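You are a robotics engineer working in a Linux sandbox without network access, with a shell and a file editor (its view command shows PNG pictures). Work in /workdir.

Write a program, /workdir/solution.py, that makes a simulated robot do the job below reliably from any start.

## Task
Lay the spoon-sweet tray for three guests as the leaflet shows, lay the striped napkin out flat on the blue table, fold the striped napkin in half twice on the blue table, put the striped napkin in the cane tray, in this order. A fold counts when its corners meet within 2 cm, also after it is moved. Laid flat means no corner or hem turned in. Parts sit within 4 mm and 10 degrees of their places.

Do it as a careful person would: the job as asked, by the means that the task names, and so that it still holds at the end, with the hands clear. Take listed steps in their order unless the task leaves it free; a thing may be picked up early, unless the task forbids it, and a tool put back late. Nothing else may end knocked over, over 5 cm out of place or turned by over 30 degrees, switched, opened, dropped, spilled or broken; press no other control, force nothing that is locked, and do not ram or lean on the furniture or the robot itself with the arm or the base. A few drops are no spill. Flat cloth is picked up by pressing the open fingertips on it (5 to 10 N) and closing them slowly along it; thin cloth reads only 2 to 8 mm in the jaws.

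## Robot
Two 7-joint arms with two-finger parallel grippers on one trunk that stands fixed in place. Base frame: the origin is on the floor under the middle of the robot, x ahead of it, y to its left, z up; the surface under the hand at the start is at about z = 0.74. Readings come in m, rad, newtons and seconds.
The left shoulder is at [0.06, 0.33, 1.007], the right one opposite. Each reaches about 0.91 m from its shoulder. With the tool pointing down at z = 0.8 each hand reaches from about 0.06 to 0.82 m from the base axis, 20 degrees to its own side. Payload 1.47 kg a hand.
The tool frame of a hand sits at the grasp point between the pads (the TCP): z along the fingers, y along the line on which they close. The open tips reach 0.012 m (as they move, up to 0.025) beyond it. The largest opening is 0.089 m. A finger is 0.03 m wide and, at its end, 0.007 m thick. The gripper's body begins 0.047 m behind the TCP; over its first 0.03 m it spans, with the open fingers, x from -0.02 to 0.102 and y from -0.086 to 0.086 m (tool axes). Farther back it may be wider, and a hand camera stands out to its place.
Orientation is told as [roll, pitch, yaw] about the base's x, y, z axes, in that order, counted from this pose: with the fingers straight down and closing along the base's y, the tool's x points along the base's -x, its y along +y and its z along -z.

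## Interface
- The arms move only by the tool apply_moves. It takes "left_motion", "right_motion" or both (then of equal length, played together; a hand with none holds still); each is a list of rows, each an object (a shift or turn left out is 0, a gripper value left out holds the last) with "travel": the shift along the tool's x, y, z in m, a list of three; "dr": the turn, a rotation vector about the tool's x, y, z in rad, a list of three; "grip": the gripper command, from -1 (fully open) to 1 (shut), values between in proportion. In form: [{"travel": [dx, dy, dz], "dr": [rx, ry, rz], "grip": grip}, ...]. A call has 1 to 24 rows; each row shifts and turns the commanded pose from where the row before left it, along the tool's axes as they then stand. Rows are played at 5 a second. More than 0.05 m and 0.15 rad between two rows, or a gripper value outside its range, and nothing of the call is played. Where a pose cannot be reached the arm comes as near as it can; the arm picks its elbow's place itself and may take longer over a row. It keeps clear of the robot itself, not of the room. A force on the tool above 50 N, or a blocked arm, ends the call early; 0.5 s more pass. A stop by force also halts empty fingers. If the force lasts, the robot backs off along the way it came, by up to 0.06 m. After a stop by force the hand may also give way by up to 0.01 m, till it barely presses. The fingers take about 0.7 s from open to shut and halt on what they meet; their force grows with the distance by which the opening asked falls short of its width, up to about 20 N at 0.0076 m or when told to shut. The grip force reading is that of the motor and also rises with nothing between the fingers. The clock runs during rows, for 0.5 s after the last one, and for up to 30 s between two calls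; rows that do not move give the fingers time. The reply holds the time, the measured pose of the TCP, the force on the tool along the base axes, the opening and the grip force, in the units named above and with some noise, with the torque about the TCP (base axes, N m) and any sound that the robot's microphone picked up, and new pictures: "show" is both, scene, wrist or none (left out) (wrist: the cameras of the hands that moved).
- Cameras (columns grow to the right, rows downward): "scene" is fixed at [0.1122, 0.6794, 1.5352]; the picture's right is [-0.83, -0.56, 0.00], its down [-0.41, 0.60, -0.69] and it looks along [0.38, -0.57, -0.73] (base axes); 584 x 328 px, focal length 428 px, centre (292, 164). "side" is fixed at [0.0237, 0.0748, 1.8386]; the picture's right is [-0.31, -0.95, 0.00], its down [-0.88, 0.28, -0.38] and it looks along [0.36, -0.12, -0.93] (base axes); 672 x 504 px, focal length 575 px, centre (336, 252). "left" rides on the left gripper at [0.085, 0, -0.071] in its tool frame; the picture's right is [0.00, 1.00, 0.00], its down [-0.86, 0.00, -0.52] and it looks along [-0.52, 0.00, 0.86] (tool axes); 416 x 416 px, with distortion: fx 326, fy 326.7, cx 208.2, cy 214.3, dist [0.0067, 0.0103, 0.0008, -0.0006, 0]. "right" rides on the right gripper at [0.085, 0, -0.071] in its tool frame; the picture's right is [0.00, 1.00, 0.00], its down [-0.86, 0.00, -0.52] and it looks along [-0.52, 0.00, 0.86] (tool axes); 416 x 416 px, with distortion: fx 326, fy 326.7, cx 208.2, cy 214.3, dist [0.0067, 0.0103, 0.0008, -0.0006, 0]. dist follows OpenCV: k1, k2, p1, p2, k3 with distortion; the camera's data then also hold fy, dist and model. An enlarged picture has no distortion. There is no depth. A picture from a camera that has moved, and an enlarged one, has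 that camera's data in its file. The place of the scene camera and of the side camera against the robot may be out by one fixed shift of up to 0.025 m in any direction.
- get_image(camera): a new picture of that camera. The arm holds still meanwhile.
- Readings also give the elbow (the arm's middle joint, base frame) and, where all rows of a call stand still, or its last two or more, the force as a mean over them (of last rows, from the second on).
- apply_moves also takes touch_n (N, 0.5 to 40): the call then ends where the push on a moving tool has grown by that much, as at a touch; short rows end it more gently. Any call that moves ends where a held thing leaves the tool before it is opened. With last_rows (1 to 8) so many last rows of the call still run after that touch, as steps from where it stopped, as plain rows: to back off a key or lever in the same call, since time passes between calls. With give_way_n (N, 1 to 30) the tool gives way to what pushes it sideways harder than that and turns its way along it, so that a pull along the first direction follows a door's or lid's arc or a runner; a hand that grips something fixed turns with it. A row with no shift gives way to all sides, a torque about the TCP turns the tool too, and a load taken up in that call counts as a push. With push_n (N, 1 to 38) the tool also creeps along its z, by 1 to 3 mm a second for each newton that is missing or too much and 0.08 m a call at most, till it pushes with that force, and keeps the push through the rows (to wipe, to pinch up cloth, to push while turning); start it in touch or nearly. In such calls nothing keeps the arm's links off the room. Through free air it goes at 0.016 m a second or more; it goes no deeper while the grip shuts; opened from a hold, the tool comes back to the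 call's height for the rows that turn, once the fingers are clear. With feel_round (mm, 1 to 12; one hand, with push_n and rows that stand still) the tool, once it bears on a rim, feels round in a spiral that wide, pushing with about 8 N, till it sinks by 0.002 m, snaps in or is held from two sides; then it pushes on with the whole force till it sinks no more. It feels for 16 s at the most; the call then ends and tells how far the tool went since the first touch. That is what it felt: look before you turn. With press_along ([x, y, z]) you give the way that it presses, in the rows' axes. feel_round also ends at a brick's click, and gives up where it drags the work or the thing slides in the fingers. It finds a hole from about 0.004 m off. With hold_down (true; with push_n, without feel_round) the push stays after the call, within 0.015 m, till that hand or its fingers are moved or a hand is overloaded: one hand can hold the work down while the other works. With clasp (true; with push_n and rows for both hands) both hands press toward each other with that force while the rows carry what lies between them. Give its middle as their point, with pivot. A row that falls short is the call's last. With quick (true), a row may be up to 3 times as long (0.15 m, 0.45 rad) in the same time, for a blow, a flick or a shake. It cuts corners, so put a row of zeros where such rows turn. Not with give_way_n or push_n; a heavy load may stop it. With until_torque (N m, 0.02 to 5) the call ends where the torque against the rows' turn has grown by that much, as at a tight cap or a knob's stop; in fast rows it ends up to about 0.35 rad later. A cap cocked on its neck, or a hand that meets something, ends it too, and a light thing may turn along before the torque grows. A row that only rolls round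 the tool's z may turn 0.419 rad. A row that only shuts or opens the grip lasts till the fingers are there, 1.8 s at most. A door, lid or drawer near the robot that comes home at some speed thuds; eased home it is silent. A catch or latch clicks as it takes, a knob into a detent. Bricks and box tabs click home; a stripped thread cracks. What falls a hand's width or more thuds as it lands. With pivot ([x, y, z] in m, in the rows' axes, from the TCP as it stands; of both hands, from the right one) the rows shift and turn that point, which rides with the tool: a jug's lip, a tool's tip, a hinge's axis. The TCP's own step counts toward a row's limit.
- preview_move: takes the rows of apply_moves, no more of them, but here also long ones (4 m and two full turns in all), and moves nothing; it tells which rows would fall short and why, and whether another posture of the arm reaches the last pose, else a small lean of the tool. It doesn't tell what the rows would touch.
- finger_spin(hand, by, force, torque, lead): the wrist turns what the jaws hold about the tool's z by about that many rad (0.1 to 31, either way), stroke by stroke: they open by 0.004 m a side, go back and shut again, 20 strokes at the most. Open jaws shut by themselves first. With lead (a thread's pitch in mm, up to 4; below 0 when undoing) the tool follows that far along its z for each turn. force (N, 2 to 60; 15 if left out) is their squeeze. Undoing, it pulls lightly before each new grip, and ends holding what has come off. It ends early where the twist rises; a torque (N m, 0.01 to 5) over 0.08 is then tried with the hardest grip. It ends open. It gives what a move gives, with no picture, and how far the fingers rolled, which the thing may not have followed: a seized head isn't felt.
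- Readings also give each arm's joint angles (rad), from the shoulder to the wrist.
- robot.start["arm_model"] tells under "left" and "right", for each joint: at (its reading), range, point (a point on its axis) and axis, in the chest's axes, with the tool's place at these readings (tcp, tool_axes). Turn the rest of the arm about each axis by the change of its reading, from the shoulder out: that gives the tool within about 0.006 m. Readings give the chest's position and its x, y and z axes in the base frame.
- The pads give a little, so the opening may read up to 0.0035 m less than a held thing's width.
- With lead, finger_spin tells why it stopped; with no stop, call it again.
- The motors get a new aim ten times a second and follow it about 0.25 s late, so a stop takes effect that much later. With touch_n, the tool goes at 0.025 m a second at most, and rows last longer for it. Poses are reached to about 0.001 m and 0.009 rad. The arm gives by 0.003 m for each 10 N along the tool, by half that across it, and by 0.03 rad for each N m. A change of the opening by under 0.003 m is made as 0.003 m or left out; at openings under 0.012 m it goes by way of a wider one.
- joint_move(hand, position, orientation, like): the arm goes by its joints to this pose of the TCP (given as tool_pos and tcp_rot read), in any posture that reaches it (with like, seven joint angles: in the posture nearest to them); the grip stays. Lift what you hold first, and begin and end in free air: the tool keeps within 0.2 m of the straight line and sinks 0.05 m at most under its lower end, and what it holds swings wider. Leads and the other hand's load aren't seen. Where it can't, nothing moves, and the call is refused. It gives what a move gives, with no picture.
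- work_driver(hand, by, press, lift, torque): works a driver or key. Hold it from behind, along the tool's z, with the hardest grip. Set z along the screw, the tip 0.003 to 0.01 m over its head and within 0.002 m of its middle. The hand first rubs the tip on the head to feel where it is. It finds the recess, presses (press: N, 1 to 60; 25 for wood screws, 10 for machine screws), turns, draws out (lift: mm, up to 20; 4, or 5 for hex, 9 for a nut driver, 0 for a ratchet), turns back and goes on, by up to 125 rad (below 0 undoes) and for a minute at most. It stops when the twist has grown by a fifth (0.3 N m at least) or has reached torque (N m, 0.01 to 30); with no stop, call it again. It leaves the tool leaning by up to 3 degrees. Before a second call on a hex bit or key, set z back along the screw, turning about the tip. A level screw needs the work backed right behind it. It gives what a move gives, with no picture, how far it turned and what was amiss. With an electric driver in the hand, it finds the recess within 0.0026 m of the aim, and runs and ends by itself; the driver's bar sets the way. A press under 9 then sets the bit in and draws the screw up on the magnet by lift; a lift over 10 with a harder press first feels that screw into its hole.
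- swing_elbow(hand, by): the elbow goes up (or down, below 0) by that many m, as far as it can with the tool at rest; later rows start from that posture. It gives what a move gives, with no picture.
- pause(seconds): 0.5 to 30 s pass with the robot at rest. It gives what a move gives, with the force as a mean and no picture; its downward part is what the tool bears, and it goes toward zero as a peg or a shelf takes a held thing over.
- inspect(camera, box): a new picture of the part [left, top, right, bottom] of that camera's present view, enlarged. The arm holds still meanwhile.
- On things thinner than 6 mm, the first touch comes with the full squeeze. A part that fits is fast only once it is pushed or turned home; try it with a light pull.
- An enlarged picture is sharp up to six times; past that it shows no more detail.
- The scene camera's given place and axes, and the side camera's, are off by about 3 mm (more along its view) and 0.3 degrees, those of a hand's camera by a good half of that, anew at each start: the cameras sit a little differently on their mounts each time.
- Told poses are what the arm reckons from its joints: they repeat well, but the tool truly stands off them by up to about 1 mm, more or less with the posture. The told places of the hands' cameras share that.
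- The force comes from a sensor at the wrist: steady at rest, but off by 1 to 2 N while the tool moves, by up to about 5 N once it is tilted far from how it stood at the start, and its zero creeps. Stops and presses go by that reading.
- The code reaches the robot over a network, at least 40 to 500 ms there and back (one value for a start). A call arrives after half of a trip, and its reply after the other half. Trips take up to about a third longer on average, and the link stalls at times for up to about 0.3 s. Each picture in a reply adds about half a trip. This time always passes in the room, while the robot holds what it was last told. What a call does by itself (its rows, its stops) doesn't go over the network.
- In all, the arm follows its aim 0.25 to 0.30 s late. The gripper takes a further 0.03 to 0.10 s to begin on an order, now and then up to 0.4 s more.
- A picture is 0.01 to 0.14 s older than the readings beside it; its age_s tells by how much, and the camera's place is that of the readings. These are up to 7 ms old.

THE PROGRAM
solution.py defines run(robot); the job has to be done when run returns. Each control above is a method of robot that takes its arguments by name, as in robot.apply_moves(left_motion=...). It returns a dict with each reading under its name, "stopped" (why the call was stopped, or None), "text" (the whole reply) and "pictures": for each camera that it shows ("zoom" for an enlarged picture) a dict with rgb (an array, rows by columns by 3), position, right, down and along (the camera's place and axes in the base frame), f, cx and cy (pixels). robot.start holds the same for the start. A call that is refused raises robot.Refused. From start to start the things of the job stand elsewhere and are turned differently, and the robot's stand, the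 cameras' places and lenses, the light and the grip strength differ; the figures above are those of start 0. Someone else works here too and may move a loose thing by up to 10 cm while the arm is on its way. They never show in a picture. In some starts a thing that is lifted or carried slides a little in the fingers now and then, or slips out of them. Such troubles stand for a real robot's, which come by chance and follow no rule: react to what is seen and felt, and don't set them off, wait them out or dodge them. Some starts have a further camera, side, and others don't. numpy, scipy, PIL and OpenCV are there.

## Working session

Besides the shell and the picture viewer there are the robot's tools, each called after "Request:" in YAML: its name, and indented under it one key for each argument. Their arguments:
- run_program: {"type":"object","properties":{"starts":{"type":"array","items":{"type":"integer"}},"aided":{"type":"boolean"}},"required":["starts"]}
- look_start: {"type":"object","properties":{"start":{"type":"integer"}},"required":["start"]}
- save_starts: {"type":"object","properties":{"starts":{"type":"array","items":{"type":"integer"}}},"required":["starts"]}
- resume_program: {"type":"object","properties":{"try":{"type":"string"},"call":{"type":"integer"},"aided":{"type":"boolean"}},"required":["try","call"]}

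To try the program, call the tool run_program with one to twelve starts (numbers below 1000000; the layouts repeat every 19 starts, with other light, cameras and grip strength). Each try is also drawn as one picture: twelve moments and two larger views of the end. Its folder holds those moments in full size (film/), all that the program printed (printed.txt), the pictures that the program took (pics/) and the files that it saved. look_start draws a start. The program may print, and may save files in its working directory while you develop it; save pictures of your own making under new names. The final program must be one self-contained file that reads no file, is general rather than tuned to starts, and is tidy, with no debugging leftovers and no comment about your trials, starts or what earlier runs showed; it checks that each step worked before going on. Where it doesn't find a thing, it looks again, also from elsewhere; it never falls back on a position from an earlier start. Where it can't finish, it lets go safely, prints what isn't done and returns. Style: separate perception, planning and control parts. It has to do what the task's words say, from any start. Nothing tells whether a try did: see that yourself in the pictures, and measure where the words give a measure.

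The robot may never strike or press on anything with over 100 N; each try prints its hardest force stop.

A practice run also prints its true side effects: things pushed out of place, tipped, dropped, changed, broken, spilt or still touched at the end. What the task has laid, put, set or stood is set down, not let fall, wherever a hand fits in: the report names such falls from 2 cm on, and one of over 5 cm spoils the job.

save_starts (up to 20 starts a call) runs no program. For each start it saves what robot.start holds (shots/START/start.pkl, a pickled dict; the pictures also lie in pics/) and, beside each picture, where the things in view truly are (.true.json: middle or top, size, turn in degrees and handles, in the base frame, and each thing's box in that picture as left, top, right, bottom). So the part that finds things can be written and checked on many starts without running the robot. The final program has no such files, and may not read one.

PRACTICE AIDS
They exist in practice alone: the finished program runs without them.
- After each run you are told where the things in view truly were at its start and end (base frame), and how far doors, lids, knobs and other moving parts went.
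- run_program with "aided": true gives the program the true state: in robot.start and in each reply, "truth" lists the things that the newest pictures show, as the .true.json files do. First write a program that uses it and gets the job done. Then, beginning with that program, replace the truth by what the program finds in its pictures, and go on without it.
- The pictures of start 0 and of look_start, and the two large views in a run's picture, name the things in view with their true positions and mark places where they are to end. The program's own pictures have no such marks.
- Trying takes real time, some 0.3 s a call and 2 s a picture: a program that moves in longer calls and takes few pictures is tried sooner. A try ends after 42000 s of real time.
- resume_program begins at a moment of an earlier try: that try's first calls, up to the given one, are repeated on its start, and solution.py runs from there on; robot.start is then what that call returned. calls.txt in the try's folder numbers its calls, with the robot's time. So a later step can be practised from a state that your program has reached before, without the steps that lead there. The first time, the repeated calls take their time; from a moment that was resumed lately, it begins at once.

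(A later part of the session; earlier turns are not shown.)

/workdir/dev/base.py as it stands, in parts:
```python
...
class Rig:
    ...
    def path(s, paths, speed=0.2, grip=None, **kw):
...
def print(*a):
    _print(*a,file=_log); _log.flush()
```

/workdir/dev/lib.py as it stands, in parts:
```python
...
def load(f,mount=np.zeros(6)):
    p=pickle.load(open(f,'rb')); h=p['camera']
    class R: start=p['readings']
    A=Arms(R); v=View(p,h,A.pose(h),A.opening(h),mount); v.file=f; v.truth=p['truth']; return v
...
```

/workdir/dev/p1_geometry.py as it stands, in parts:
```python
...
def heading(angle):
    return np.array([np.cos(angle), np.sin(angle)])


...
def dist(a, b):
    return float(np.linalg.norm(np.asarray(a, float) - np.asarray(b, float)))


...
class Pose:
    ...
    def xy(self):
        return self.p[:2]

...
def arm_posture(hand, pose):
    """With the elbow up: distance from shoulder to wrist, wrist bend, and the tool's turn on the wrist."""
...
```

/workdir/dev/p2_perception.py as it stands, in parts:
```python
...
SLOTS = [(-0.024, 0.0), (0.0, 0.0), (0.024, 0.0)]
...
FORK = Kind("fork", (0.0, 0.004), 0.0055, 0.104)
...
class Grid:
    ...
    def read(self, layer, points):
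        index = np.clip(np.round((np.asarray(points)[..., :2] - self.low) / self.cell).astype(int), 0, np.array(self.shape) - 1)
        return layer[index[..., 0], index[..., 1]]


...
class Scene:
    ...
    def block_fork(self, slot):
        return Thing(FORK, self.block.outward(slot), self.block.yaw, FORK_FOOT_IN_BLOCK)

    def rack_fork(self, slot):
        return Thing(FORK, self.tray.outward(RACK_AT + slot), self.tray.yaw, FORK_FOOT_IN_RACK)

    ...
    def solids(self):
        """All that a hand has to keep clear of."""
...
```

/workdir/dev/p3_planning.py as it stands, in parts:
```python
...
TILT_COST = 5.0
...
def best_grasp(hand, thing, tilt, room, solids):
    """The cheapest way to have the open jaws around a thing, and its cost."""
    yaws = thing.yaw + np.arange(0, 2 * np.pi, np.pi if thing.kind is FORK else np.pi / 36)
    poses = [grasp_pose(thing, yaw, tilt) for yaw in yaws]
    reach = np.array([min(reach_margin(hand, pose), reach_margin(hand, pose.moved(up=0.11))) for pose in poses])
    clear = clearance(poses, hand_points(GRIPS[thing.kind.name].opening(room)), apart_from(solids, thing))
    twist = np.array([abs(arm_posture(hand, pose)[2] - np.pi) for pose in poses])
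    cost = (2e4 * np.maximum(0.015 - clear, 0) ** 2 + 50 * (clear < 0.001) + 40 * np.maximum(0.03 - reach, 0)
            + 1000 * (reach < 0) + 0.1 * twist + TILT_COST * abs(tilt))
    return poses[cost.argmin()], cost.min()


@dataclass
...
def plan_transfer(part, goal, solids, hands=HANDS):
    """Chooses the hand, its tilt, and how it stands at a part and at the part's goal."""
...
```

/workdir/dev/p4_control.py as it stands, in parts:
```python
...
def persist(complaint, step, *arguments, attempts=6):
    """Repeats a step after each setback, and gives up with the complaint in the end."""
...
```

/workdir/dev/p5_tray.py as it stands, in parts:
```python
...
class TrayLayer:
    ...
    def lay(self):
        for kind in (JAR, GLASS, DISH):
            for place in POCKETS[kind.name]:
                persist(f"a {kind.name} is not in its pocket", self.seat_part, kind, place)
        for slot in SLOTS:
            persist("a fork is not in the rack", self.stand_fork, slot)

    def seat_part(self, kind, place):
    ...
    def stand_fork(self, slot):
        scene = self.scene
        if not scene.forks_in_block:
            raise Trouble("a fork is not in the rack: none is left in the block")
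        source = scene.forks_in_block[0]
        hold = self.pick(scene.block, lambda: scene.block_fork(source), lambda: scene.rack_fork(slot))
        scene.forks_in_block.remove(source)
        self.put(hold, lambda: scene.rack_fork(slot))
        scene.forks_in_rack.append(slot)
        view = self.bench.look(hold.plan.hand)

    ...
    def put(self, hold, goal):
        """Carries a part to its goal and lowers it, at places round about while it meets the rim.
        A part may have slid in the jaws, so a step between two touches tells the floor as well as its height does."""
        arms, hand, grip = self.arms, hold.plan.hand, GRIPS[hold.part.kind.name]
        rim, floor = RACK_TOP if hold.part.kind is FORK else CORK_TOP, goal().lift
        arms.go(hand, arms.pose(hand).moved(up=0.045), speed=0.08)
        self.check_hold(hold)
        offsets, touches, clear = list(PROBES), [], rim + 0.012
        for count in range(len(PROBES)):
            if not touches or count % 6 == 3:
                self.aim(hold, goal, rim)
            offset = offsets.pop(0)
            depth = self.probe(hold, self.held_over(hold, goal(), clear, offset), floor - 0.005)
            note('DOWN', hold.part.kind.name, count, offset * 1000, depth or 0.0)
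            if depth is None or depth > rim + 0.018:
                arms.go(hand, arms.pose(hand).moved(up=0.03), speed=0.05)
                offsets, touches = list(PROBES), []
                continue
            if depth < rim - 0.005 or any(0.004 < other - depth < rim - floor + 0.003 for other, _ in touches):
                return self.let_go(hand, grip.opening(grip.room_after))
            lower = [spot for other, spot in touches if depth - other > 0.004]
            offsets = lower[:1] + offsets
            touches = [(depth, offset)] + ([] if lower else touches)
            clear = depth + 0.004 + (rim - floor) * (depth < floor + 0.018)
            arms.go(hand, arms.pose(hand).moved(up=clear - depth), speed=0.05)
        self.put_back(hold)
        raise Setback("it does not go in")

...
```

```bash
cd /workdir; cat dev/base.py dev/ortho.py dev/lib.py; ls runs; python3 - <<'E'
import pickle,glob
d=pickle.load(open(sorted(glob.glob('runs/015_start130/c*.pkl'))[-1],'rb'))
for t in d['truth'] or []: print(t)
E
```

```text
import numpy as np, cv2, pickle, time
from scipy.spatial.transform import Rotation as Rot
R0 = np.diag([-1.0, 1.0, -1.0])
TZ=0.74
def grip_for(w): return float(np.clip(1-2*w/0.0887,-1,1))
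def wrap(a): return (a+np.pi)%(2*np.pi)-np.pi
class Pose:
    def __init__(s,p,yaw=0.0,lean=(0,0)):
        s.p=np.array(p,float); s.yaw=float(yaw); s.lean=np.array(lean,float)
    @property
    def R(s): return (Rot.from_rotvec([s.lean[1],-s.lean[0],0])*Rot.from_rotvec([0,0,s.yaw])).as_matrix()@R0
    def mix(s,o,t): return Pose(s.p+(o.p-s.p)*t,s.yaw+(o.yaw-s.yaw)*t,s.lean+(o.lean-s.lean)*t)
    def at(s,p): return Pose(p,s.yaw,s.lean)
    def by(s,x=0,y=0,z=0): return s.at(s.p+[x,y,z])
    def __repr__(s): return f'Pose({s.p.round(4)},{s.yaw:.3f},{s.lean.round(3)})'
def pose_from(p,R,yaw_near):
    z=R[:,2]; h=np.hypot(z[0],z[1]); ang=np.arctan2(h,-z[2]); lean=z[:2]/max(h,1e-9)*ang
    M=Rot.from_rotvec([lean[1],-lean[0],0]).as_matrix().T@R@R0
    y=np.arctan2(M[1,0],M[0,0]); return Pose(p,yaw_near+wrap(y-yaw_near),lean)
def things(rep, name): return [t for t in rep.get('truth',[]) if t['name']==name and 'centre' in t]
def extra(rep):
    return [l[:60]+'..'+l[-70:] if 'reach' in l else l[:70] for l in rep['text'].split('\n') if not any(l.startswith(k) for k in ('time_s','left_','right_','chest','left joints','right joints'))]
class Rig:
    def __init__(s, robot):
        s.r = robot; s.last = robot.start; s.yaw={'left':0.0,'right':0.0}; s.t0=time.time(); s.v=False
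    def pose(s, h):
        P=pose_from(np.array(s.last[h+'_tool_pos']), Rot.from_euler('xyz', s.last[h+'_tcp_rot']).as_matrix() @ R0, s.yaw[h]); return P
    def brief(s,h):
        r=s.last; print(f"t={r['time_s']} real={time.time()-s.t0:.0f}",h, s.pose(h), r[h+'_ft_force'], r[h+'_width'], r[h+'_grip_force'], extra(r))
    def raw(s,rows,**kw):
        s.last=s.r.apply_moves(**{h+'_motion':r for h,r in rows.items()},**kw)
        if s.v or extra(s.last):
            for h in rows: s.brief(h)
        return s.last
    def path(s, paths, speed=0.2, grip=None, **kw):
        cur={h:s.pose(h) for h in paths}; seq={h:[cur[h]] for h in paths}
        for k in range(len(next(iter(paths.values())))):
            n=1
            for h in paths:
                a,b=seq[h][-1],paths[h][k]
                n=max(n,np.linalg.norm(b.p-a.p)/(speed*0.2),(abs(b.yaw-a.yaw)+np.linalg.norm(b.lean-a.lean))/0.14)
            n=int(np.ceil(n-1e-6))
            for h in paths:
                a,b=seq[h][-1],paths[h][k]; seq[h]+=[a.mix(b,(i+1)/n) for i in range(n)]
        rows={}
        for h in paths:
            rows[h]=[]
            for a,b in zip(seq[h],seq[h][1:]):
                row={'travel':[float(x) for x in a.R.T@(b.p-a.p)],'dr':[float(x) for x in Rot.from_matrix(a.R.T@b.R).as_rotvec()]}
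                if grip is not None: row['grip']=grip
                rows[h].append(row)
        N=len(rows[h])
        for i in range(0,N,24):
            for h in paths: s.yaw[h]=seq[h][min(N,i+24)].yaw
            s.raw({h:r[i:i+24] for h,r in rows.items()},**kw)
            if s.last['stopped'] and 'held' not in s.last['stopped']: break
        return s.last
    def go(s,h,*poses,**kw): return s.path({h:list(poses)},**kw)
    def pic(s, cam, name=None, box=None):
        rep = s.r.get_image(camera=cam) if box is None else s.r.inspect(camera=cam, box=box)
        p = rep['pictures'][cam if box is None else 'zoom']; s.seen=rep
        if name:
            pickle.dump(dict(p, truth=rep.get('truth')), open(name+'.pkl','wb'))
            cv2.imwrite(name+'.png', p['rgb'][...,::-1])
        return p
    def nap(s):
        n=things(s.seen,'striped napkin')
        if not n: print('napkin not in view'); return None
        n=n[0]; print('NAP',s.last['time_s'],n['own_corners'],n['lies_open'],n['top_z'],{k:v for k,v in n.items() if k not in('name','centre','corners','own_corners','lies_open','top_z','box')}); return np.array(n['own_corners'])
    def pinch(s,poses,width=0.05,push=7,rows=8):
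        s.path({h:[P.at([P.p[0],P.p[1],TZ+0.06]),] for h,P in poses.items()},grip=grip_for(width))
        s.path({h:[P.at([P.p[0],P.p[1],TZ+0.032]),] for h,P in poses.items()})
        for h,P in poses.items():
            s.go(h,P.at([P.p[0],P.p[1],TZ+0.012]),speed=0.05,touch_n=3)
        for k in range(6):
            todo=[h for h in poses if k==0 or s.last[h+'_grip_force']<10]
            if not todo: break
            s.raw({h:[{'grip':float(x)} for x in np.linspace(grip_for(s.last[h+'_width']),1,rows+1)[1:]] for h in todo},push_n=push)
            for h in todo: s.brief(h)
    def top(s,h,c,name,height=0.42,yaw=0):
        P=Pose([0,0,0],yaw,-0.35*np.array([np.cos(yaw),np.sin(yaw)])); al=P.R@np.array([-0.52,0,0.86])
        al=P.R@np.array([-0.40,0,0.92])
        aim=P.R@np.array([-0.62,0,0.78])
        cam=np.array([c[0],c[1],TZ])-aim*height/abs(aim[2])
        P.p=cam-P.R@np.array([0.085,0,-0.071]); cur=s.pose(h)
        s.go(h,cur.at([cur.p[0],cur.p[1],max(cur.p[2],0.9)]),P,grip=-1.0); s.pic(h,name); return s.nap()
_log=open('log.txt','w')
_print=print
def print(*a):
    _print(*a,file=_log); _log.flush()
import sys; sys.path.insert(0,'/workdir/dev')
from cam import *
out,cols=sys.argv[1],int(sys.argv[2]); tiles=[]
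for f in sys.argv[3:]:
    p=pickle.load(open(f,'rb'))
    n=[t for t in (p.get('truth') or []) if t['name']=='striped napkin']
    if n: c=n[0]['centre']
    else: c=p['position']+p['along']*(0.74-p['position'][2])/p['along'][2]
    H=0.2
    im=ortho(p,c,H,0.001,0.742)[:400,:400].copy()
    if n:
        for i,k in enumerate(n[0]['own_corners']):
            u,v=int((c[1]+H-k[1])*1000),int((c[0]+H-k[0])*1000)
            cv2.circle(im,(u,v),4,(0,255,0),1); cv2.putText(im,f'{i}:{(k[2]-0.74)*1000:.0f}',(u+5,v),0,0.45,(255,255,0),1)
        cv2.putText(im,str(n[0]['lies_open']),(5,390),0,0.5,(255,255,255),1)
    cv2.putText(im,'/'.join(f.split('/')[-2:])[:-4],(5,15),0,0.5,(255,255,255),1)
    tiles.append(im)
while len(tiles)%cols: tiles.append(tiles[0]*0)
W=np.vstack([np.hstack(tiles[i:i+cols]) for i in range(0,len(tiles),cols)])[...,::-1]
if W.shape[1]>1600: W=cv2.resize(W,None,fx=1600/W.shape[1],fy=1600/W.shape[1],interpolation=cv2.INTER_AREA)
cv2.imwrite(out,W)
import glob,pickle,sys,os
_src=''.join(open(f).read() for f in sorted(glob.glob('/workdir/dev/p[0-9]*.py')))
def note(*a): print(*a)
exec(compile(_src,'src','exec'))
np.set_printoptions(precision=4,suppress=True,linewidth=200)
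def load(f,mount=np.zeros(6)):
    p=pickle.load(open(f,'rb')); h=p['camera']
    class R: start=p['readings']
    A=Arms(R); v=View(p,h,A.pose(h),A.opening(h),mount); v.file=f; v.truth=p['truth']; return v
def views(d,mount=np.zeros(6)): return [load(f,mount) for f in sorted(glob.glob(f'/workdir/runs/{d}/c*.pkl'))]
def known(V,name):
    o={}
    for v in V:
        for t in v.truth or []:
            if t['name']==name and 'centre' in t: o[tuple(t['centre'])]=t
    return list(o.values())
def montage(T,cols,out='/workdir/v/a.png'):
    T=list(T)
    while len(T)%cols: T.append(T[0]*0)
    cv2.imwrite(out,np.vstack([np.hstack(T[i:i+cols]) for i in range(0,len(T),cols)])[...,::-1])
def plane(v,o,a,b,ha,hb,res,step=0.01,grid=0.3):
    S,T=np.meshgrid(np.arange(-ha,ha,res),np.arange(hb,-hb,-res))
    uv=v.project(np.array(o)+S[...,None]*np.array(a)+T[...,None]*np.array(b)).astype(np.float32)
    im=cv2.remap(v.picture['rgb'],uv,None,cv2.INTER_CUBIC); ov=im.copy()
    for k in range(-40,41):
        u=int(round((k*step+ha)/res)); w=int(round((hb-k*step)/res)); col=(255,0,0) if k==0 else (255,255,0) if k%5==0 else (255,255,255)
        cv2.line(ov,(u,0),(u,5000),col,1); cv2.line(ov,(0,w),(5000,w),col,1)
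    return cv2.addWeighted(im,1-grid,ov,grid,0)
def overlay(v,things,scale=1.0,label=''):
    im=v.picture['rgb'].copy(); im[v.clear==0]=(im[v.clear==0]*0.6+(0,0,60)).astype(np.uint8); im=cv2.resize(im,None,fx=scale,fy=scale,interpolation=cv2.INTER_CUBIC if scale>=1 else cv2.INTER_AREA)
    for t in things:
        (pts,nrm,h,rays),n=sight_edges(v,t,0.002); r=misfit(v,(pts,nrm,h,rays),t)
        for e in t.kind.edges:
            P=t.outward(e.points); N=e.normals@turn2(t.yaw).T; H=t.lift+e.height
            for u in v.project(lifted(P,H)): cv2.circle(im,tuple(((u+0.5)*scale).astype(int).tolist()),1,(255,0,0),-1)
        for u,a in zip(v.project(lifted(t.outward(pts),h+t.lift)),r): cv2.circle(im,tuple(((u+0.5)*scale).astype(int).tolist()),1,(0,255,0) if abs(a)<1.5 else (255,255,0),-1)
    cv2.putText(im,v.file.split('/')[-1][:-4]+' '+label,(4,14),0,0.45,(255,255,0),1)
    return im
def refreshes(d,pat='*'):
    out=[]
    for f in sorted(glob.glob(f'/workdir/runs/{d}/f[0-9]*_{pat}.pk')):
        r=pickle.load(open(f,'rb')); v=load(f'/workdir/runs/{d}/c{r["n"]:03d}.pkl'); v.eye,v.axes=r['eye'],r['axes']
        m=copy.copy(v); m.clear=np.unpackbits(r['clear'])[:416*416].reshape(416,416); r['v'],r['m']=v,m; r['chain']=v.picture['chain']; out.append(r)
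    return out
KINDS={k.name:k for k in (TRAY,JAR,GLASS,DISH,BLOCK,BASKET)}
002_start0
003_start9
004_start17
004_start18
004_start3
004_start9
005_start17
005_start3
005_start9
006_start15
006_start17
006_start3
006_start9
008_start22
008_start3
008_start41
008_start60
009_start22
010_start0
011_start114
011_start115
011_start116
011_start117
011_start118
011_start119
011_start120
011_start121
011_start122
011_start123
012_start114
012_start115
012_start122
013_start124
013_start125
013_start127
013_start128
013_start129
014_start126
014_start130
014_start131
014_start132
014_start133
014_start134
014_start135
014_start137
014_start138
014_start139
014_start140
014_start147
015_start130
015_start131
015_start135
015_start136
015_start137
015_start139
015_start140
015_start141
015_start142
015_start143
015_start144
015_start148
{'name': 'serving tray', 'centre': [0.589, 0.185, 0.761], 'size': [0.29, 0.15, 0.042], 'yaw': -93.0, 'tilt': 0, 'foot_top_z': [0.74, 0.782]}
{'name': 'guest glass', 'centre': [0.625, 0.16, 0.786], 'size': [0.048, 0.046, 0.075], 'yaw': 96.0, 'tilt': 0, 'foot_top_z': [0.748, 0.823]}
{'name': 'sweet dish', 'centre': [0.562, 0.294, 0.764], 'size': [0.058, 0.058, 0.032], 'yaw': -60.0, 'tilt': 0, 'foot_top_z': [0.748, 0.78]}
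{'name': 'sweet fork', 'centre': [0.548, 0.064, 0.808], 'size': [0.011, 0.011, 0.104], 'yaw': -93.0, 'tilt': 0, 'foot_top_z': [0.756, 0.86]}
{'name': 'guest glass', 'centre': [0.626, 0.225, 0.786], 'size': [0.048, 0.046, 0.075], 'yaw': 16.0, 'tilt': 0, 'foot_top_z': [0.748, 0.823]}
{'name': 'sweet dish', 'centre': [0.559, 0.228, 0.764], 'size': [0.058, 0.058, 0.032], 'yaw': -113.0, 'tilt': 0, 'foot_top_z': [0.748, 0.78]}
{'name': 'sweet fork', 'centre': [0.551, 0.089, 0.808], 'size': [0.011, 0.011, 0.104], 'yaw': -93.0, 'tilt': 2, 'foot_top_z': [0.756, 0.86]}
{'name': 'guest glass', 'centre': [0.63, 0.289, 0.786], 'size': [0.048, 0.046, 0.075], 'yaw': 158.0, 'tilt': 0, 'foot_top_z': [0.748, 0.823]}
{'name': 'sweet dish', 'centre': [0.556, 0.163, 0.764], 'size': [0.058, 0.058, 0.032], 'yaw': -153.0, 'tilt': 0, 'foot_top_z': [0.748, 0.78]}
{'name': 'sweet fork', 'centre': [0.549, 0.113, 0.808], 'size': [0.011, 0.011, 0.104], 'yaw': -93.0, 'tilt': 0, 'foot_top_z': [0.756, 0.86]}
{'name': 'fig sweet jar', 'centre': [0.62, 0.084, 0.782], 'size': [0.049, 0.049, 0.068], 'yaw': 35.0, 'tilt': 0, 'foot_top_z': [0.748, 0.816]}
{'name': 'striped napkin', 'centre': [0.529, -0.149, 0.756], 'corners': [[0.44, -0.086, 0.741], [0.495, -0.209, 0.75], [0.634, -0.225, 0.751], [0.613, -0.072, 0.758]], 'top_z': 0.786, 'own_corners': [[0.44, -0.086, 0.741], [0.468, -0.131, 0.741], [0.629, -0.192, 0.741], [0.577, -0.061, 0.741]], 'lies_open': 0.31}
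{'name': 'blue table', 'top': [0.655, 0.05, 0.74], 'size': [1.38, 0.73], 'yaw': 90.0}
{'name': 'cane tray', 'top': [0.509, -0.385, 0.745], 'size': [0.178, 0.178], 'yaw': 120.0}
{'name': 'fork block', 'centre': [0.346, 0.033, 0.757], 'size': [0.084, 0.044, 0.034], 'yaw': -51.0, 'tilt': 0, 'foot_top_z': [0.74, 0.774]}
{'name': 'leaflet', 'centre': [0.846, 0.157, 0.873], 'size': [0.42, 0.193, 0.265], 'yaw': -97.0, 'tilt': 0, 'foot_top_z': [0.74, 1.005]}
```

```bash
cd /workdir/dev; python3 - <<'E'
import re
p=open('p3_planning.py').read()
p=p.replace('''    twist = np.array([abs(arm_posture(hand, pose)[2] - np.pi) for pose in poses])
    cost = (2e4 * np.maximum(0.015 - clear, 0) ** 2 + 50 * (clear < 0.001) + 40 * np.maximum(0.03 - reach, 0)
            + 1000 * (reach < 0) + 0.1 * twist + TILT_COST * abs(tilt))
''','''    twist = np.array([abs(arm_posture(hand, pose)[2] - np.pi) for pose in poses])
    in_row = [solid.xy - thing.xy for solid in solids if solid.kind is thing.kind is FORK and dist(solid.xy, thing.xy) < 0.06]
    hidden = np.array([any(offset @ heading(yaw) < -0.01 for offset in in_row) for yaw in yaws])
    cost = (2e4 * np.maximum(0.015 - clear, 0) ** 2 + 50 * (clear < 0.001) + 40 * np.maximum(0.03 - reach, 0)
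            + 1000 * (reach < 0) + 0.1 * twist + TILT_COST * abs(tilt) + 2 * hidden)
''')
open('p3_planning.py','w').write(p)
p=open('p5_tray.py').read()
p=p.replace('''        for slot in SLOTS:
            persist("a fork is not in the rack", self.stand_fork, slot)
''','''        for slot in self.fork_order():
            persist("a fork is not in the rack", self.stand_fork, slot)

    def fork_order(self):
        """The rack's slots, beginning farthest from the camera, so that no fork hides the next slot."""
        scene = self.scene
        plan = plan_transfer(scene.block_fork(SLOTS[1]), scene.rack_fork(SLOTS[1]), scene.solids())
        return sorted(SLOTS, key=lambda slot: -scene.rack_fork(slot).xy @ heading(plan.place.yaw))
''')
p=p.replace('''        source = scene.forks_in_block[0]
''','''        source = min(scene.forks_in_block, key=lambda slot: (slot == SLOTS[1], scene.block_fork(slot).xy[0]))
''')
p=p.replace('''any(0.004 < other - depth < rim - floor + 0.003 for other, _ in touches)''','''any((rim - floor) / 2 < other - depth < rim - floor + 0.003 for other, _ in touches)''')
p=p.replace('''if depth - other > 0.004]''','''if depth - other > (rim - floor) / 2]''')
open('p5_tray.py','w').write(p)
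E
python3 - <<'E'
import pickle,glob,sys
sys.path.insert(0,'/workdir/dev')
for d in '015_start130 015_start131 015_start135 015_start139 015_start140 015_start143 015_start144 014_start126 014_start132 014_start133 014_start134 014_start138 014_start147'.split():
    o={}
    for f in sorted(glob.glob(f'/workdir/runs/{d}/c*.pkl')):
        for t in pickle.load(open(f,'rb'))['truth'] or []:
            if t['name'] in('serving tray','striped napkin','cane tray','fork block','leaflet','blue table') and ('centre' in t or 'top' in t): o[t['name']]=t
    print(d,int(d[-3:])%19,*[(k[:6],(t.get('centre') or t.get('top'))[:2],t.get('yaw')) for k,t in sorted(o.items())])
E
```

```text
015_start130 16 ('blue t', [0.655, 0.05], 90.0) ('cane t', [0.509, -0.385], 120.0) ('fork b', [0.346, 0.033], -51.0) ('leafle', [0.846, 0.157], -97.0) ('servin', [0.589, 0.185], -93.0) ('stripe', [0.529, -0.149], None)
015_start131 17 ('blue t', [0.555, 0.0], 90.0) ('cane t', [0.396, -0.445], 76.0) ('fork b', [0.251, 0.036], -107.0) ('leafle', [0.745, 0.095], -90.0) ('servin', [0.507, 0.156], -95.0) ('stripe', [0.403, -0.171], None)
015_start135 2 ('blue t', [0.655, 0.05], 90.0) ('cane t', [0.504, -0.424], 107.0) ('fork b', [0.381, 0.129], -87.0) ('leafle', [0.832, 0.27], -86.0) ('servin', [0.552, 0.145], -79.0) ('stripe', [0.59, -0.135], None)
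015_start139 6 ('blue t', [0.705, 0.0], 90.0) ('cane t', [0.61, -0.466], 111.0) ('fork b', [0.401, 0.143], -74.0) ('leafle', [0.886, 0.088], -110.0) ('servin', [0.523, 0.162], 98.0) ('stripe', [0.524, -0.186], None)
015_start140 7 ('blue t', [0.705, 0.0], 90.0) ('cane t', [0.516, -0.434], 68.0) ('fork b', [0.385, 0.05], -92.0) ('leafle', [0.907, 0.163], -89.0) ('servin', [0.59, 0.126], -176.0) ('stripe', [0.574, -0.196], None)
015_start143 10 ('blue t', [0.555, 0.0], 90.0) ('cane t', [0.312, -0.421], 85.0) ('fork b', [0.334, 0.137], -77.0) ('leafle', [0.756, 0.089], -87.0) ('servin', [0.49, 0.172], 93.0) ('stripe', [0.462, -0.177], None)
015_start144 11 ('blue t', [0.555, -0.1], 90.0) ('cane t', [0.342, -0.549], -79.0) ('fork b', [0.277, -0.039], -121.0) ('leafle', [0.734, 0.01], -100.0) ('servin', [0.482, 0.072], 94.0) ('stripe', [0.431, -0.24], None)
014_start126 12 ('blue t', [0.655, 0.1], 90.0) ('cane t', [0.416, -0.315], 100.0) ('fork b', [0.331, 0.127], -97.0) ('leafle', [0.886, 0.242], -92.0) ('servin', [0.576, 0.188], -91.0) ('stripe', [0.508, -0.041], None)
014_start132 18 ('blue t', [0.655, -0.05], 90.0) ('cane t', [0.582, -0.518], 118.0) ('fork b', [0.325, 0.049], -84.0) ('leafle', [0.862, 0.085], -91.0) ('servin', [0.651, 0.12], -83.0) ('stripe', [0.572, -0.213], None)
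014_start133 0 ('blue t', [0.605, -0.05], 90.0) ('cane t', [0.466, -0.45], 128.0) ('fork b', [0.352, 0.067], -78.0) ('leafle', [0.81, -0.002], -92.0) ('servin', [0.536, 0.117], -98.0) ('stripe', [0.468, -0.205], None)
014_start134 1 ('blue t', [0.705, 0.05], 90.0) ('cane t', [0.606, -0.383], 85.0) ('fork b', [0.371, 0.124], -94.0) ('leafle', [0.885, 0.155], -84.0) ('servin', [0.639, 0.168], -98.0) ('stripe', [0.553, -0.135], None)
014_start138 5 ('blue t', [0.555, 0.05], 90.0) ('cane t', [0.367, -0.377], 111.0) ('fork b', [0.232, 0.074], -84.0) ('leafle', [0.787, 0.086], -90.0) ('servin', [0.5, 0.161], -88.0) ('stripe', [0.443, -0.072], None)
014_start147 14 ('blue t', [0.555, 0.1], 90.0) ('cane t', [0.318, -0.269], 84.0) ('fork b', [0.238, 0.148], -67.0) ('leafle', [0.757, 0.227], -100.0) ('servin', [0.49, 0.22], -82.0) ('stripe', [0.408, -0.039], None)
```

```bash
cd /workdir/dev; cat > maps.py <<'E'
import pickle,glob,sys,numpy as np,cv2,os
L={}
for d in sorted(glob.glob('/workdir/runs/01[1-5]_start*'))+sorted(glob.glob('/workdir/shots/*')):
    try: n=int(d.split('start')[-1].split('/')[-1])%19
    except: continue
    o={}
    if 'shots' in d:
        import json
        for f in glob.glob(d+'/pics/*.true.json'):
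            j=json.load(open(f)); j=j if isinstance(j,list) else j.get('things',j)
            for t in j:
                if t['name'] in('serving tray','striped napkin','cane tray','fork block','leaflet','blue table') and ('centre' in t or 'top' in t): o.setdefault(t['name'],t)
    else:
      for f in sorted(glob.glob(d+'/c*.pkl'))[:12]:
        for t in pickle.load(open(f,'rb'))['truth'] or []:
            if t['name'] in('serving tray','striped napkin','cane tray','fork block','leaflet','blue table') and ('centre' in t or 'top' in t): o.setdefault(t['name'],t)
    if len(o)==6: L.setdefault(n,o)
pickle.dump(L,open('layouts.pk','wb'))
T=[]
S=300
def uv(p): return (int((0.6-p[1])*S),int((1.0-p[0])*S))
for n in sorted(L):
    im=np.full((int(0.95*S),int(1.3*S),3),40,np.uint8)
    for k,col in (('blue table',(150,100,60)),('serving tray',(40,80,140)),('cane tray',(90,170,210)),('fork block',(60,120,200)),('leaflet',(230,230,230))):
        t=L[n][k]; c=np.array((t.get('centre') or t.get('top'))[:2]); a=np.radians(t['yaw']); R=np.array([[np.cos(a),-np.sin(a)],[np.sin(a),np.cos(a)]]); s=np.array(t['size'][:2])/2
        cv2.fillConvexPoly(im,np.array([uv(c+R@(s*q)) for q in((1,1),(1,-1),(-1,-1),(-1,1))]),col)
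    t=L[n]['striped napkin']; cv2.polylines(im,[np.array([uv(p) for p in t['corners']])],True,(0,0,255),1)
    for i,p in enumerate(t['own_corners']): cv2.putText(im,str(i),uv(p),0,0.35,(0,255,255),1)
    for y in(0.33,-0.33): cv2.circle(im,uv((0.06,y)),int(0.70*S),(0,200,0),1); cv2.circle(im,uv((0.06,y)),int(0.22*S),(0,200,0),1)
    cv2.putText(im,f'L{n}',(3,14),0,0.5,(255,255,255),1)
    cv2.rectangle(im,(5,20),(5+int(.26*S),20+int(.26*S)),(255,255,255),1)
    T.append(im)
while len(T)%4: T.append(T[0]*0)
cv2.imwrite('/workdir/v/a.png',np.vstack([np.hstack(T[i:i+4]) for i in range(0,len(T),4)]))
print(sorted(L))
E
python3 maps.py
```

```text
[0, 1, 2, 3, 4, 5, 6, 7, 8, 9, 10, 11, 12, 13, 14, 15, 16, 17, 18]
```

View /workdir/v/a.png

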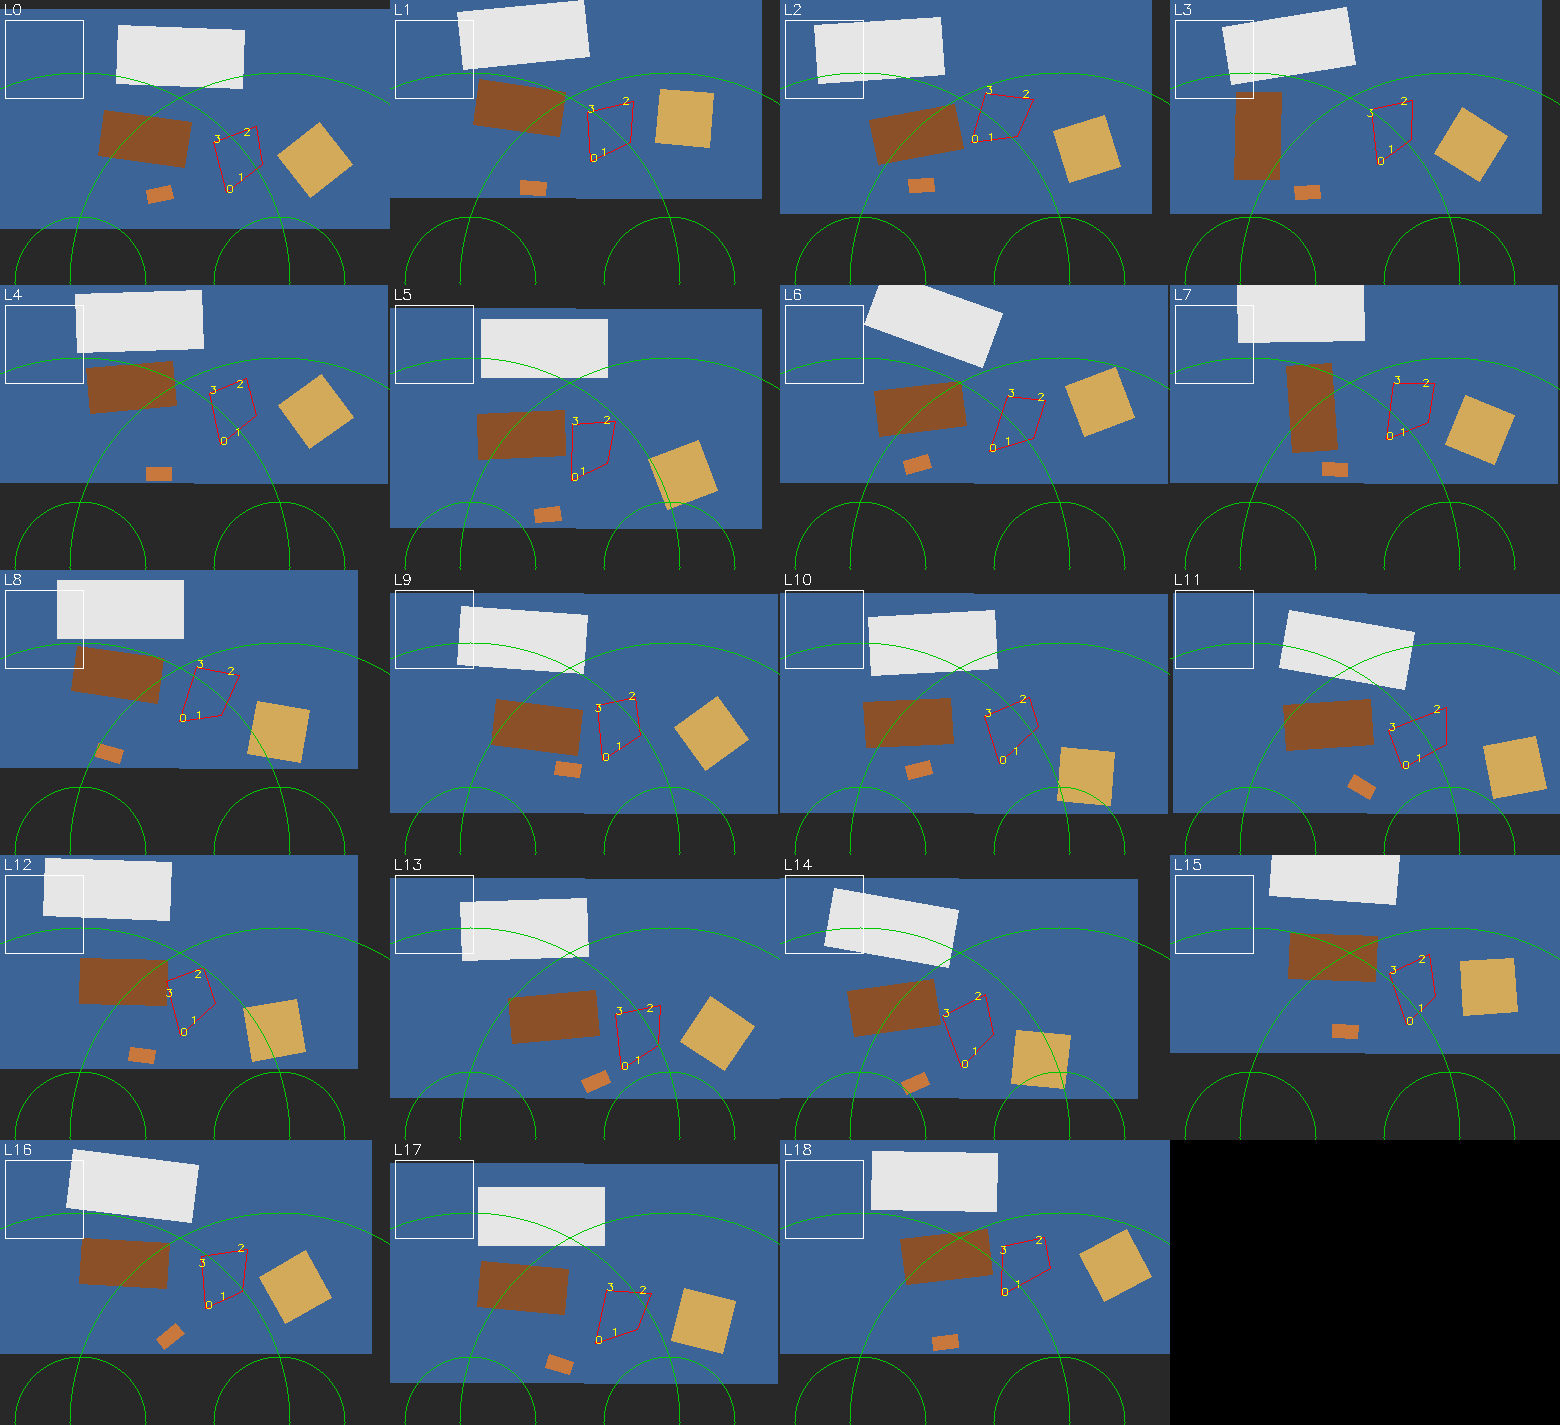

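```bash
cd /workdir; ls runs/008_start60 runs/008_start3 runs/009_start22 runs/006_start9 | tr '\n' ' '; cat dev/m7.py; cat dev/m8.py; cat dev/cam.py
```

```text
runs/006_start9: calls.txt film film.png hang.pkl hang.png hang2.pkl hang2.png log.txt pics printed.txt solution.py top0.pkl top0.png top1.pkl top1.png top2.pkl top2.png  runs/008_start3: a0.pkl a0.png a_top.pkl a_top.png adownL.pkl adownL.png adownR.pkl adownR.png ahangL.pkl ahangL.png ahangR.pkl ahangR.png b_openL.pkl b_openL.png b_openR.pkl b_openR.png b_pinchL.pkl b_pinchL.png b_pinchR.pkl b_pinchR.png b_top.pkl b_top.png bdownL.pkl bdownL.png bdownR.pkl bdownR.png bhangL.pkl bhangL.png bhangR.pkl bhangR.png calls.txt f_downL.pkl f_downL.png f_downR.pkl f_downR.png f_top.pkl f_top.png film film.png log.txt pics printed.txt solution.py  runs/008_start60: a0.pkl a0.png a_top.pkl a_top.png adownL.pkl adownL.png adownR.pkl adownR.png ahangL.pkl ahangL.png ahangR.pkl ahangR.png b_openL.pkl b_openL.png b_openR.pkl b_openR.png b_pinchL.pkl b_pinchL.png b_pinchR.pkl b_pinchR.png b_top.pkl b_top.png bdownL.pkl bdownL.png bdownR.pkl bdownR.png bhangL.pkl bhangL.png bhangR.pkl bhangR.png calls.txt f_downL.pkl f_downL.png f_downR.pkl f_downR.png f_top.pkl f_top.png film film.png log.txt pics printed.txt solution.py  runs/009_start22: calls.txt film film.png log.txt pics printed.txt solution.py exec(open('dev/m6.py').read().split("it=[")[0])
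it=[(v,cal[s][1],cal[s][2]) for s in D for v in D[s][10:16]]
def solve(name,edge,items):
    K=replace(TRAY,edges=[edge]); R=[];A=[]
    for v,xy,yaw in items:
        t=Thing(K,xy,yaw); sg,m=sight_edges(v,t,0.003)
        if not len(sg[0]): continue
        pts,nrm,h,rays=sg; d=rays@v.axes.T; d=d*((TABLE_Z+h-v.eye[2])/d[:,2])[:,None]
        off=((t.inward(v.eye+d)-pts)*nrm).sum(1); slope=((d[:,:2]@turn2(yaw))*nrm).sum(1)/-d[:,2]
        R+=list(off); A+=list(np.c_[nrm,abs(nrm[:,0]),abs(nrm[:,1]),slope])
    R=np.array(R)*1000;A=np.array(A); s=optimize.least_squares(lambda x:A@x-R,np.zeros(5),loss='cauchy',f_scale=0.4)
    print(name,'dx dy growx growy dh',s.x.round(2),'mad',round(1.48*np.median(abs(s.fun)),2),'inl',(abs(s.fun)<0.8).mean().round(2))
for i,e in enumerate(TRAY.edges): solve(str(i),e,it)
for c in ((-0.3,-0.9,0.5),(0,-1,0),(0,-1,0.3)): solve('rack',frames([RACK_AT],(0.036,0.0105),c,0.042,0.042,spacing=0.004),it)
for kind,name in ((DISH,'sweet dish'),(GLASS,'guest glass'),(BLOCK,'fork block')):
    it=[]
    for s in D:
        for t in known(D[s],name):
            for v in D[s][16:]:
                if dist(v.tool.xy,t['centre'][:2])<0.02:
                    f=fit([v],Thing(kind,np.array(t['centre'][:2]),np.radians(t['yaw']))); it.append((v,f.xy,f.yaw))
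    for e in kind.edges: solve(name,e,it)
# height of rings from several survey views
for kind,name in ((JAR,'fig sweet jar'),(DISH,'sweet dish'),(GLASS,'guest glass')):
    if kind is JAR: kind=replace(JAR,edges=[rings([(0,0,0.0225)],(-0.7,0,0.35),0.068)])
    E=[]
    for s in D:
        for t in known(D[s],name):
            O=[]
            for v in D[s][10:]:
                th=Thing(kind,np.array(t['centre'][:2]))
                if v.sees(th.corners())==1:
                    f=fit([v],th)
                    if f.score>0.7: d=lifted(f.xy,kind.height)-v.eye; O.append((f.xy,d[:2]/-d[2]))
            if len(O)>1:
                X=np.array([o[0] for o in O]); S=np.array([o[1] for o in O]); E+=list(zip((X-X.mean(0)).ravel(),(S-S.mean(0)).ravel()))
    E=np.array(E); print(name,len(E),'dh',1000*(E[:,0]@E[:,1])/(E[:,1]@E[:,1]))
import sys; sys.path.insert(0,'dev')
from lib import *
from dataclasses import replace
T=[]
for d in ('013_start124','013_start127'):
  R=[r for r in refreshes(d,'tray') if 'put' in r['chain']]
  for r,k in zip(R,[JAR]+[GLASS]*3+[DISH]*2):
    v=r['v']; g=GRIPS[k.name]; foot=v.tool.p+v.tool.R@[0,0,g.tips_at+tip_length(g.width)]
    held=Thing(k,foot[:2],0,foot[2]-TABLE_Z); f=fit([v],held,(0.004,0.002,0.0015))
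    K=replace(k,edges=k.edges+[rings([(0,0,{'jar':0.024,'glass':0.0195,'dish':0.0175}[k.name])],LIGHTER,0)])
    tr=Thing(TRAY,*r['after'])
    im=overlay(v,[Thing(K,held.xy,0,held.lift)],1,'%s %.2f'%(((f.xy-held.xy)@v.tool.R[:2,:2]*1000).round(1),f.score)); T.append(im[60:,40:-40].copy()); T[-1][:18]=im[:18,:336]
montage(T,4)
import numpy as np, cv2, json, pickle
def project(pic, P):
    P=np.asarray(P,float); d=P-np.asarray(pic['position'])
    x=d@np.asarray(pic['right']); y=d@np.asarray(pic['down']); z=d@np.asarray(pic['along'])
    x=x/z; y=y/z
    if 'dist' in pic:
        k1,k2,p1,p2,k3=pic['dist']; r2=np.minimum(x*x+y*y,2); g=1+k1*r2+k2*r2**2+k3*r2**3
        x,y=x*g+2*p1*x*y+p2*(r2+2*x*x), y*g+p1*(r2+2*y*y)+2*p2*x*y
    return np.stack([pic['cx']+pic['f']*x, pic['cy']+pic.get('fy',pic['f'])*y],-1)
def ortho(pic, c, half, res, z, yaw=0):
    """top view; up = +x, left = +y"""
    hx,hy=(half,half) if np.isscalar(half) else half
    a=np.arange(hx,-hx,-res); b=np.arange(hy,-hy,-res)
    A,B=np.meshgrid(a,b,indexing='ij')
    X=c[0]+A*np.cos(yaw)-B*np.sin(yaw); Y=c[1]+A*np.sin(yaw)+B*np.cos(yaw)
    uv=project(pic,np.stack([X,Y,np.full_like(X,z)],-1)).astype(np.float32)-0.5
    return cv2.remap(pic['rgb'],uv[...,0],uv[...,1],cv2.INTER_LINEAR)
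def load(path):
    d=json.load(open(path.replace('.png','.json'))); d['rgb']=cv2.imread(path)[...,::-1].copy(); return d
def truth(s):
    seen={}
    for c in ['side','scene','left','right']:
        try: d=json.load(open(f'/workdir/shots/{s}/pics/000_{c}.true.json'))
        except Exception: continue
        for t in d['things']: seen[(t['name'],tuple(t.get('centre',t.get('top'))))]=t
    return list(seen.values())
```

```bash
cd /workdir; python3 - <<'E'
import cv2,numpy as np
N='a0 ahangL ahangR adownL adownR a_top b_pinchL b_top'.split()
T=[cv2.resize(cv2.imread(f'runs/008_start60/{n}.png'),(390,390)) for n in N]
for t,n in zip(T,N): cv2.putText(t,n,(5,15),0,0.5,(0,255,255),1)
cv2.imwrite('v/a.png',np.vstack([np.hstack(T[:4]),np.hstack(T[4:])]))
E
sed -n '/^def run/,$p' runs/008_start60/solution.py
```

```text
def run(robot):
    g = Rig(robot)
    V=VAR[round(float(robot.start['pictures']['scene']['position'][0]),3)]; print('variant',V)
    nap = things(robot.start,'striped napkin')[0]
    C = np.array(nap['own_corners']); m=np.array(nap['centre'])
    y=-0.09; x0=0.40
    parkL=Pose([0.35,0.25,1.0],0.2)
    g.go('left',parkL)
    d=unit(m-C[0])
    g.pinch({'right':Pose([*(C[0][:2]+0.006*d),0],np.arctan2(d[1],d[0]))},width=0.04,push=5)
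    P=g.pose('right')
    g.go('right',P.by(z=0.02),Pose([C[0][0]-0.03,y-0.16,0.80],-0.2),speed=0.12)
    g.go('left',Pose([0.42,0.02,0.95],-0.3)); g.pic('left','a0'); C=g.nap()
    g.pinch({'left':Pose([*(C[3][:2]+[0,-0.004]),0],0.0)},width=0.04,push=5)
    def lay(x0,maxspan,tag):
        L,R=g.pose('left'),g.pose('right')
        g.path({'left':[L.by(z=0.05),L.at([x0,y+0.095,1.05])],'right':[R.by(z=0.03),R.at([x0,y-0.095,1.05])]},speed=0.2)
        for k in range(9):
            L,R=g.pose('left'),g.pose('right')
            st=0.008 if L.p[1]-R.p[1]<0.21 else 0.004
            g.path({'left':[L.by(y=st)],'right':[R.by(y=-st)]})
            if g.last['right_ft_force'][1]-g.last['left_ft_force'][1]>2 or L.p[1]-R.p[1]>maxspan: break
        g.brief('left'); g.brief('right')
        g.pic('left',tag+'hangL'); g.pic('right',tag+'hangR'); g.nap()
        L,R=g.pose('left'),g.pose('right')
        g.path({h:[P.at([x0-0.01,P.p[1],1.0]),P.at([x0+0.22,P.p[1],0.775]),P.at([x0+0.245,P.p[1],0.769])] for h,P in (('left',L),('right',R))},speed=0.15)
        g.pic('left',tag+'downL'); g.pic('right',tag+'downR'); g.nap()
    def clear(tag,c,h=0.42):
        L,R=g.pose('left'),g.pose('right')
        g.path({'left':[L.by(z=0.1),parkL],'right':[R.by(z=0.1),R.by(z=0.15)]})
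        return g.top('right',c,tag,yaw=-0.2,height=h)
    lay(x0,0.27,'a')
    g.raw({'right':[{'grip':0.0}]*2,'left':[{'grip':0.0}]*2})
    C=clear('a_top',[x0+0.12,y])
    iL,iR=(2,1)
    u=unit(C[iL]-C[iR]); f=np.array([u[1],-u[0]]); a=np.arctan2(f[1],f[0])
    (fx,fy),yl,yr={0:((0.006,0.006),0.785,-0.785),1:((0.008,0.016),1.571,-4.712),2:((0.016,0.008),0,0),3:((0.014,0.014),-0.7,-2.356)}[V]
    if V==3: yl=2.356
    if V==3: yr=-5.498
    def both(C,iL,iR):
        PL=Pose([*(C[iL][:2]+fx*f-fy*u),0.87],a+yl); PR=Pose([*(C[iR][:2]+fx*f+fy*u),0.87],min(a+yr,-0.05))
        g.go('right',PR); g.go('left',PL)
        g.pinch({'left':PL,'right':PR},width=0.04,push=5)
        return PL,PR
    both(C,iL,iR); g.pic('left','b_pinchL'); g.pic('right','b_pinchR'); g.nap()
    lay(x0,0.27,'b')
    L,R=g.pose('left'),g.pose('right')
    g.raw({'right':[{'grip':grip_for(0.03)}]*2,'left':[{'grip':grip_for(0.03)}]*2})
    g.pic('left','b_openL'); g.pic('right','b_openR'); g.nap()
    C=clear('b_top',[x0+0.12,y])
    # fold
    u=unit(C[3]-C[0]); f=np.array([u[1],-u[0]]); a=np.arctan2(f[1],f[0])
    PL,PR=both(C,3,0)
    L,R=g.pose('left'),g.pose('right')
    paths={}
    for h,P,tgt in (('left',L,C[2][:2]-fx*f-fy*u),('right',R,C[1][:2]-fx*f+fy*u)):
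        paths[h]=[P.at([*(P.p[:2]+(tgt-P.p[:2])*(1-np.cos(t))/2),0.771+0.085*np.sin(t)]) for t in np.linspace(0,np.pi,9)[1:]]
    g.path(paths,speed=0.15); g.pic('left','f_downL'); g.pic('right','f_downR'); g.nap()
    g.raw({'right':[{'grip':grip_for(0.03)}]*2,'left':[{'grip':grip_for(0.03)}]*2})
    C=clear('f_top',[x0+0.17,y],0.36)
VAR= {0.216: 0, 0.802: 1, -0.318: 2, 0.704: 3}
```

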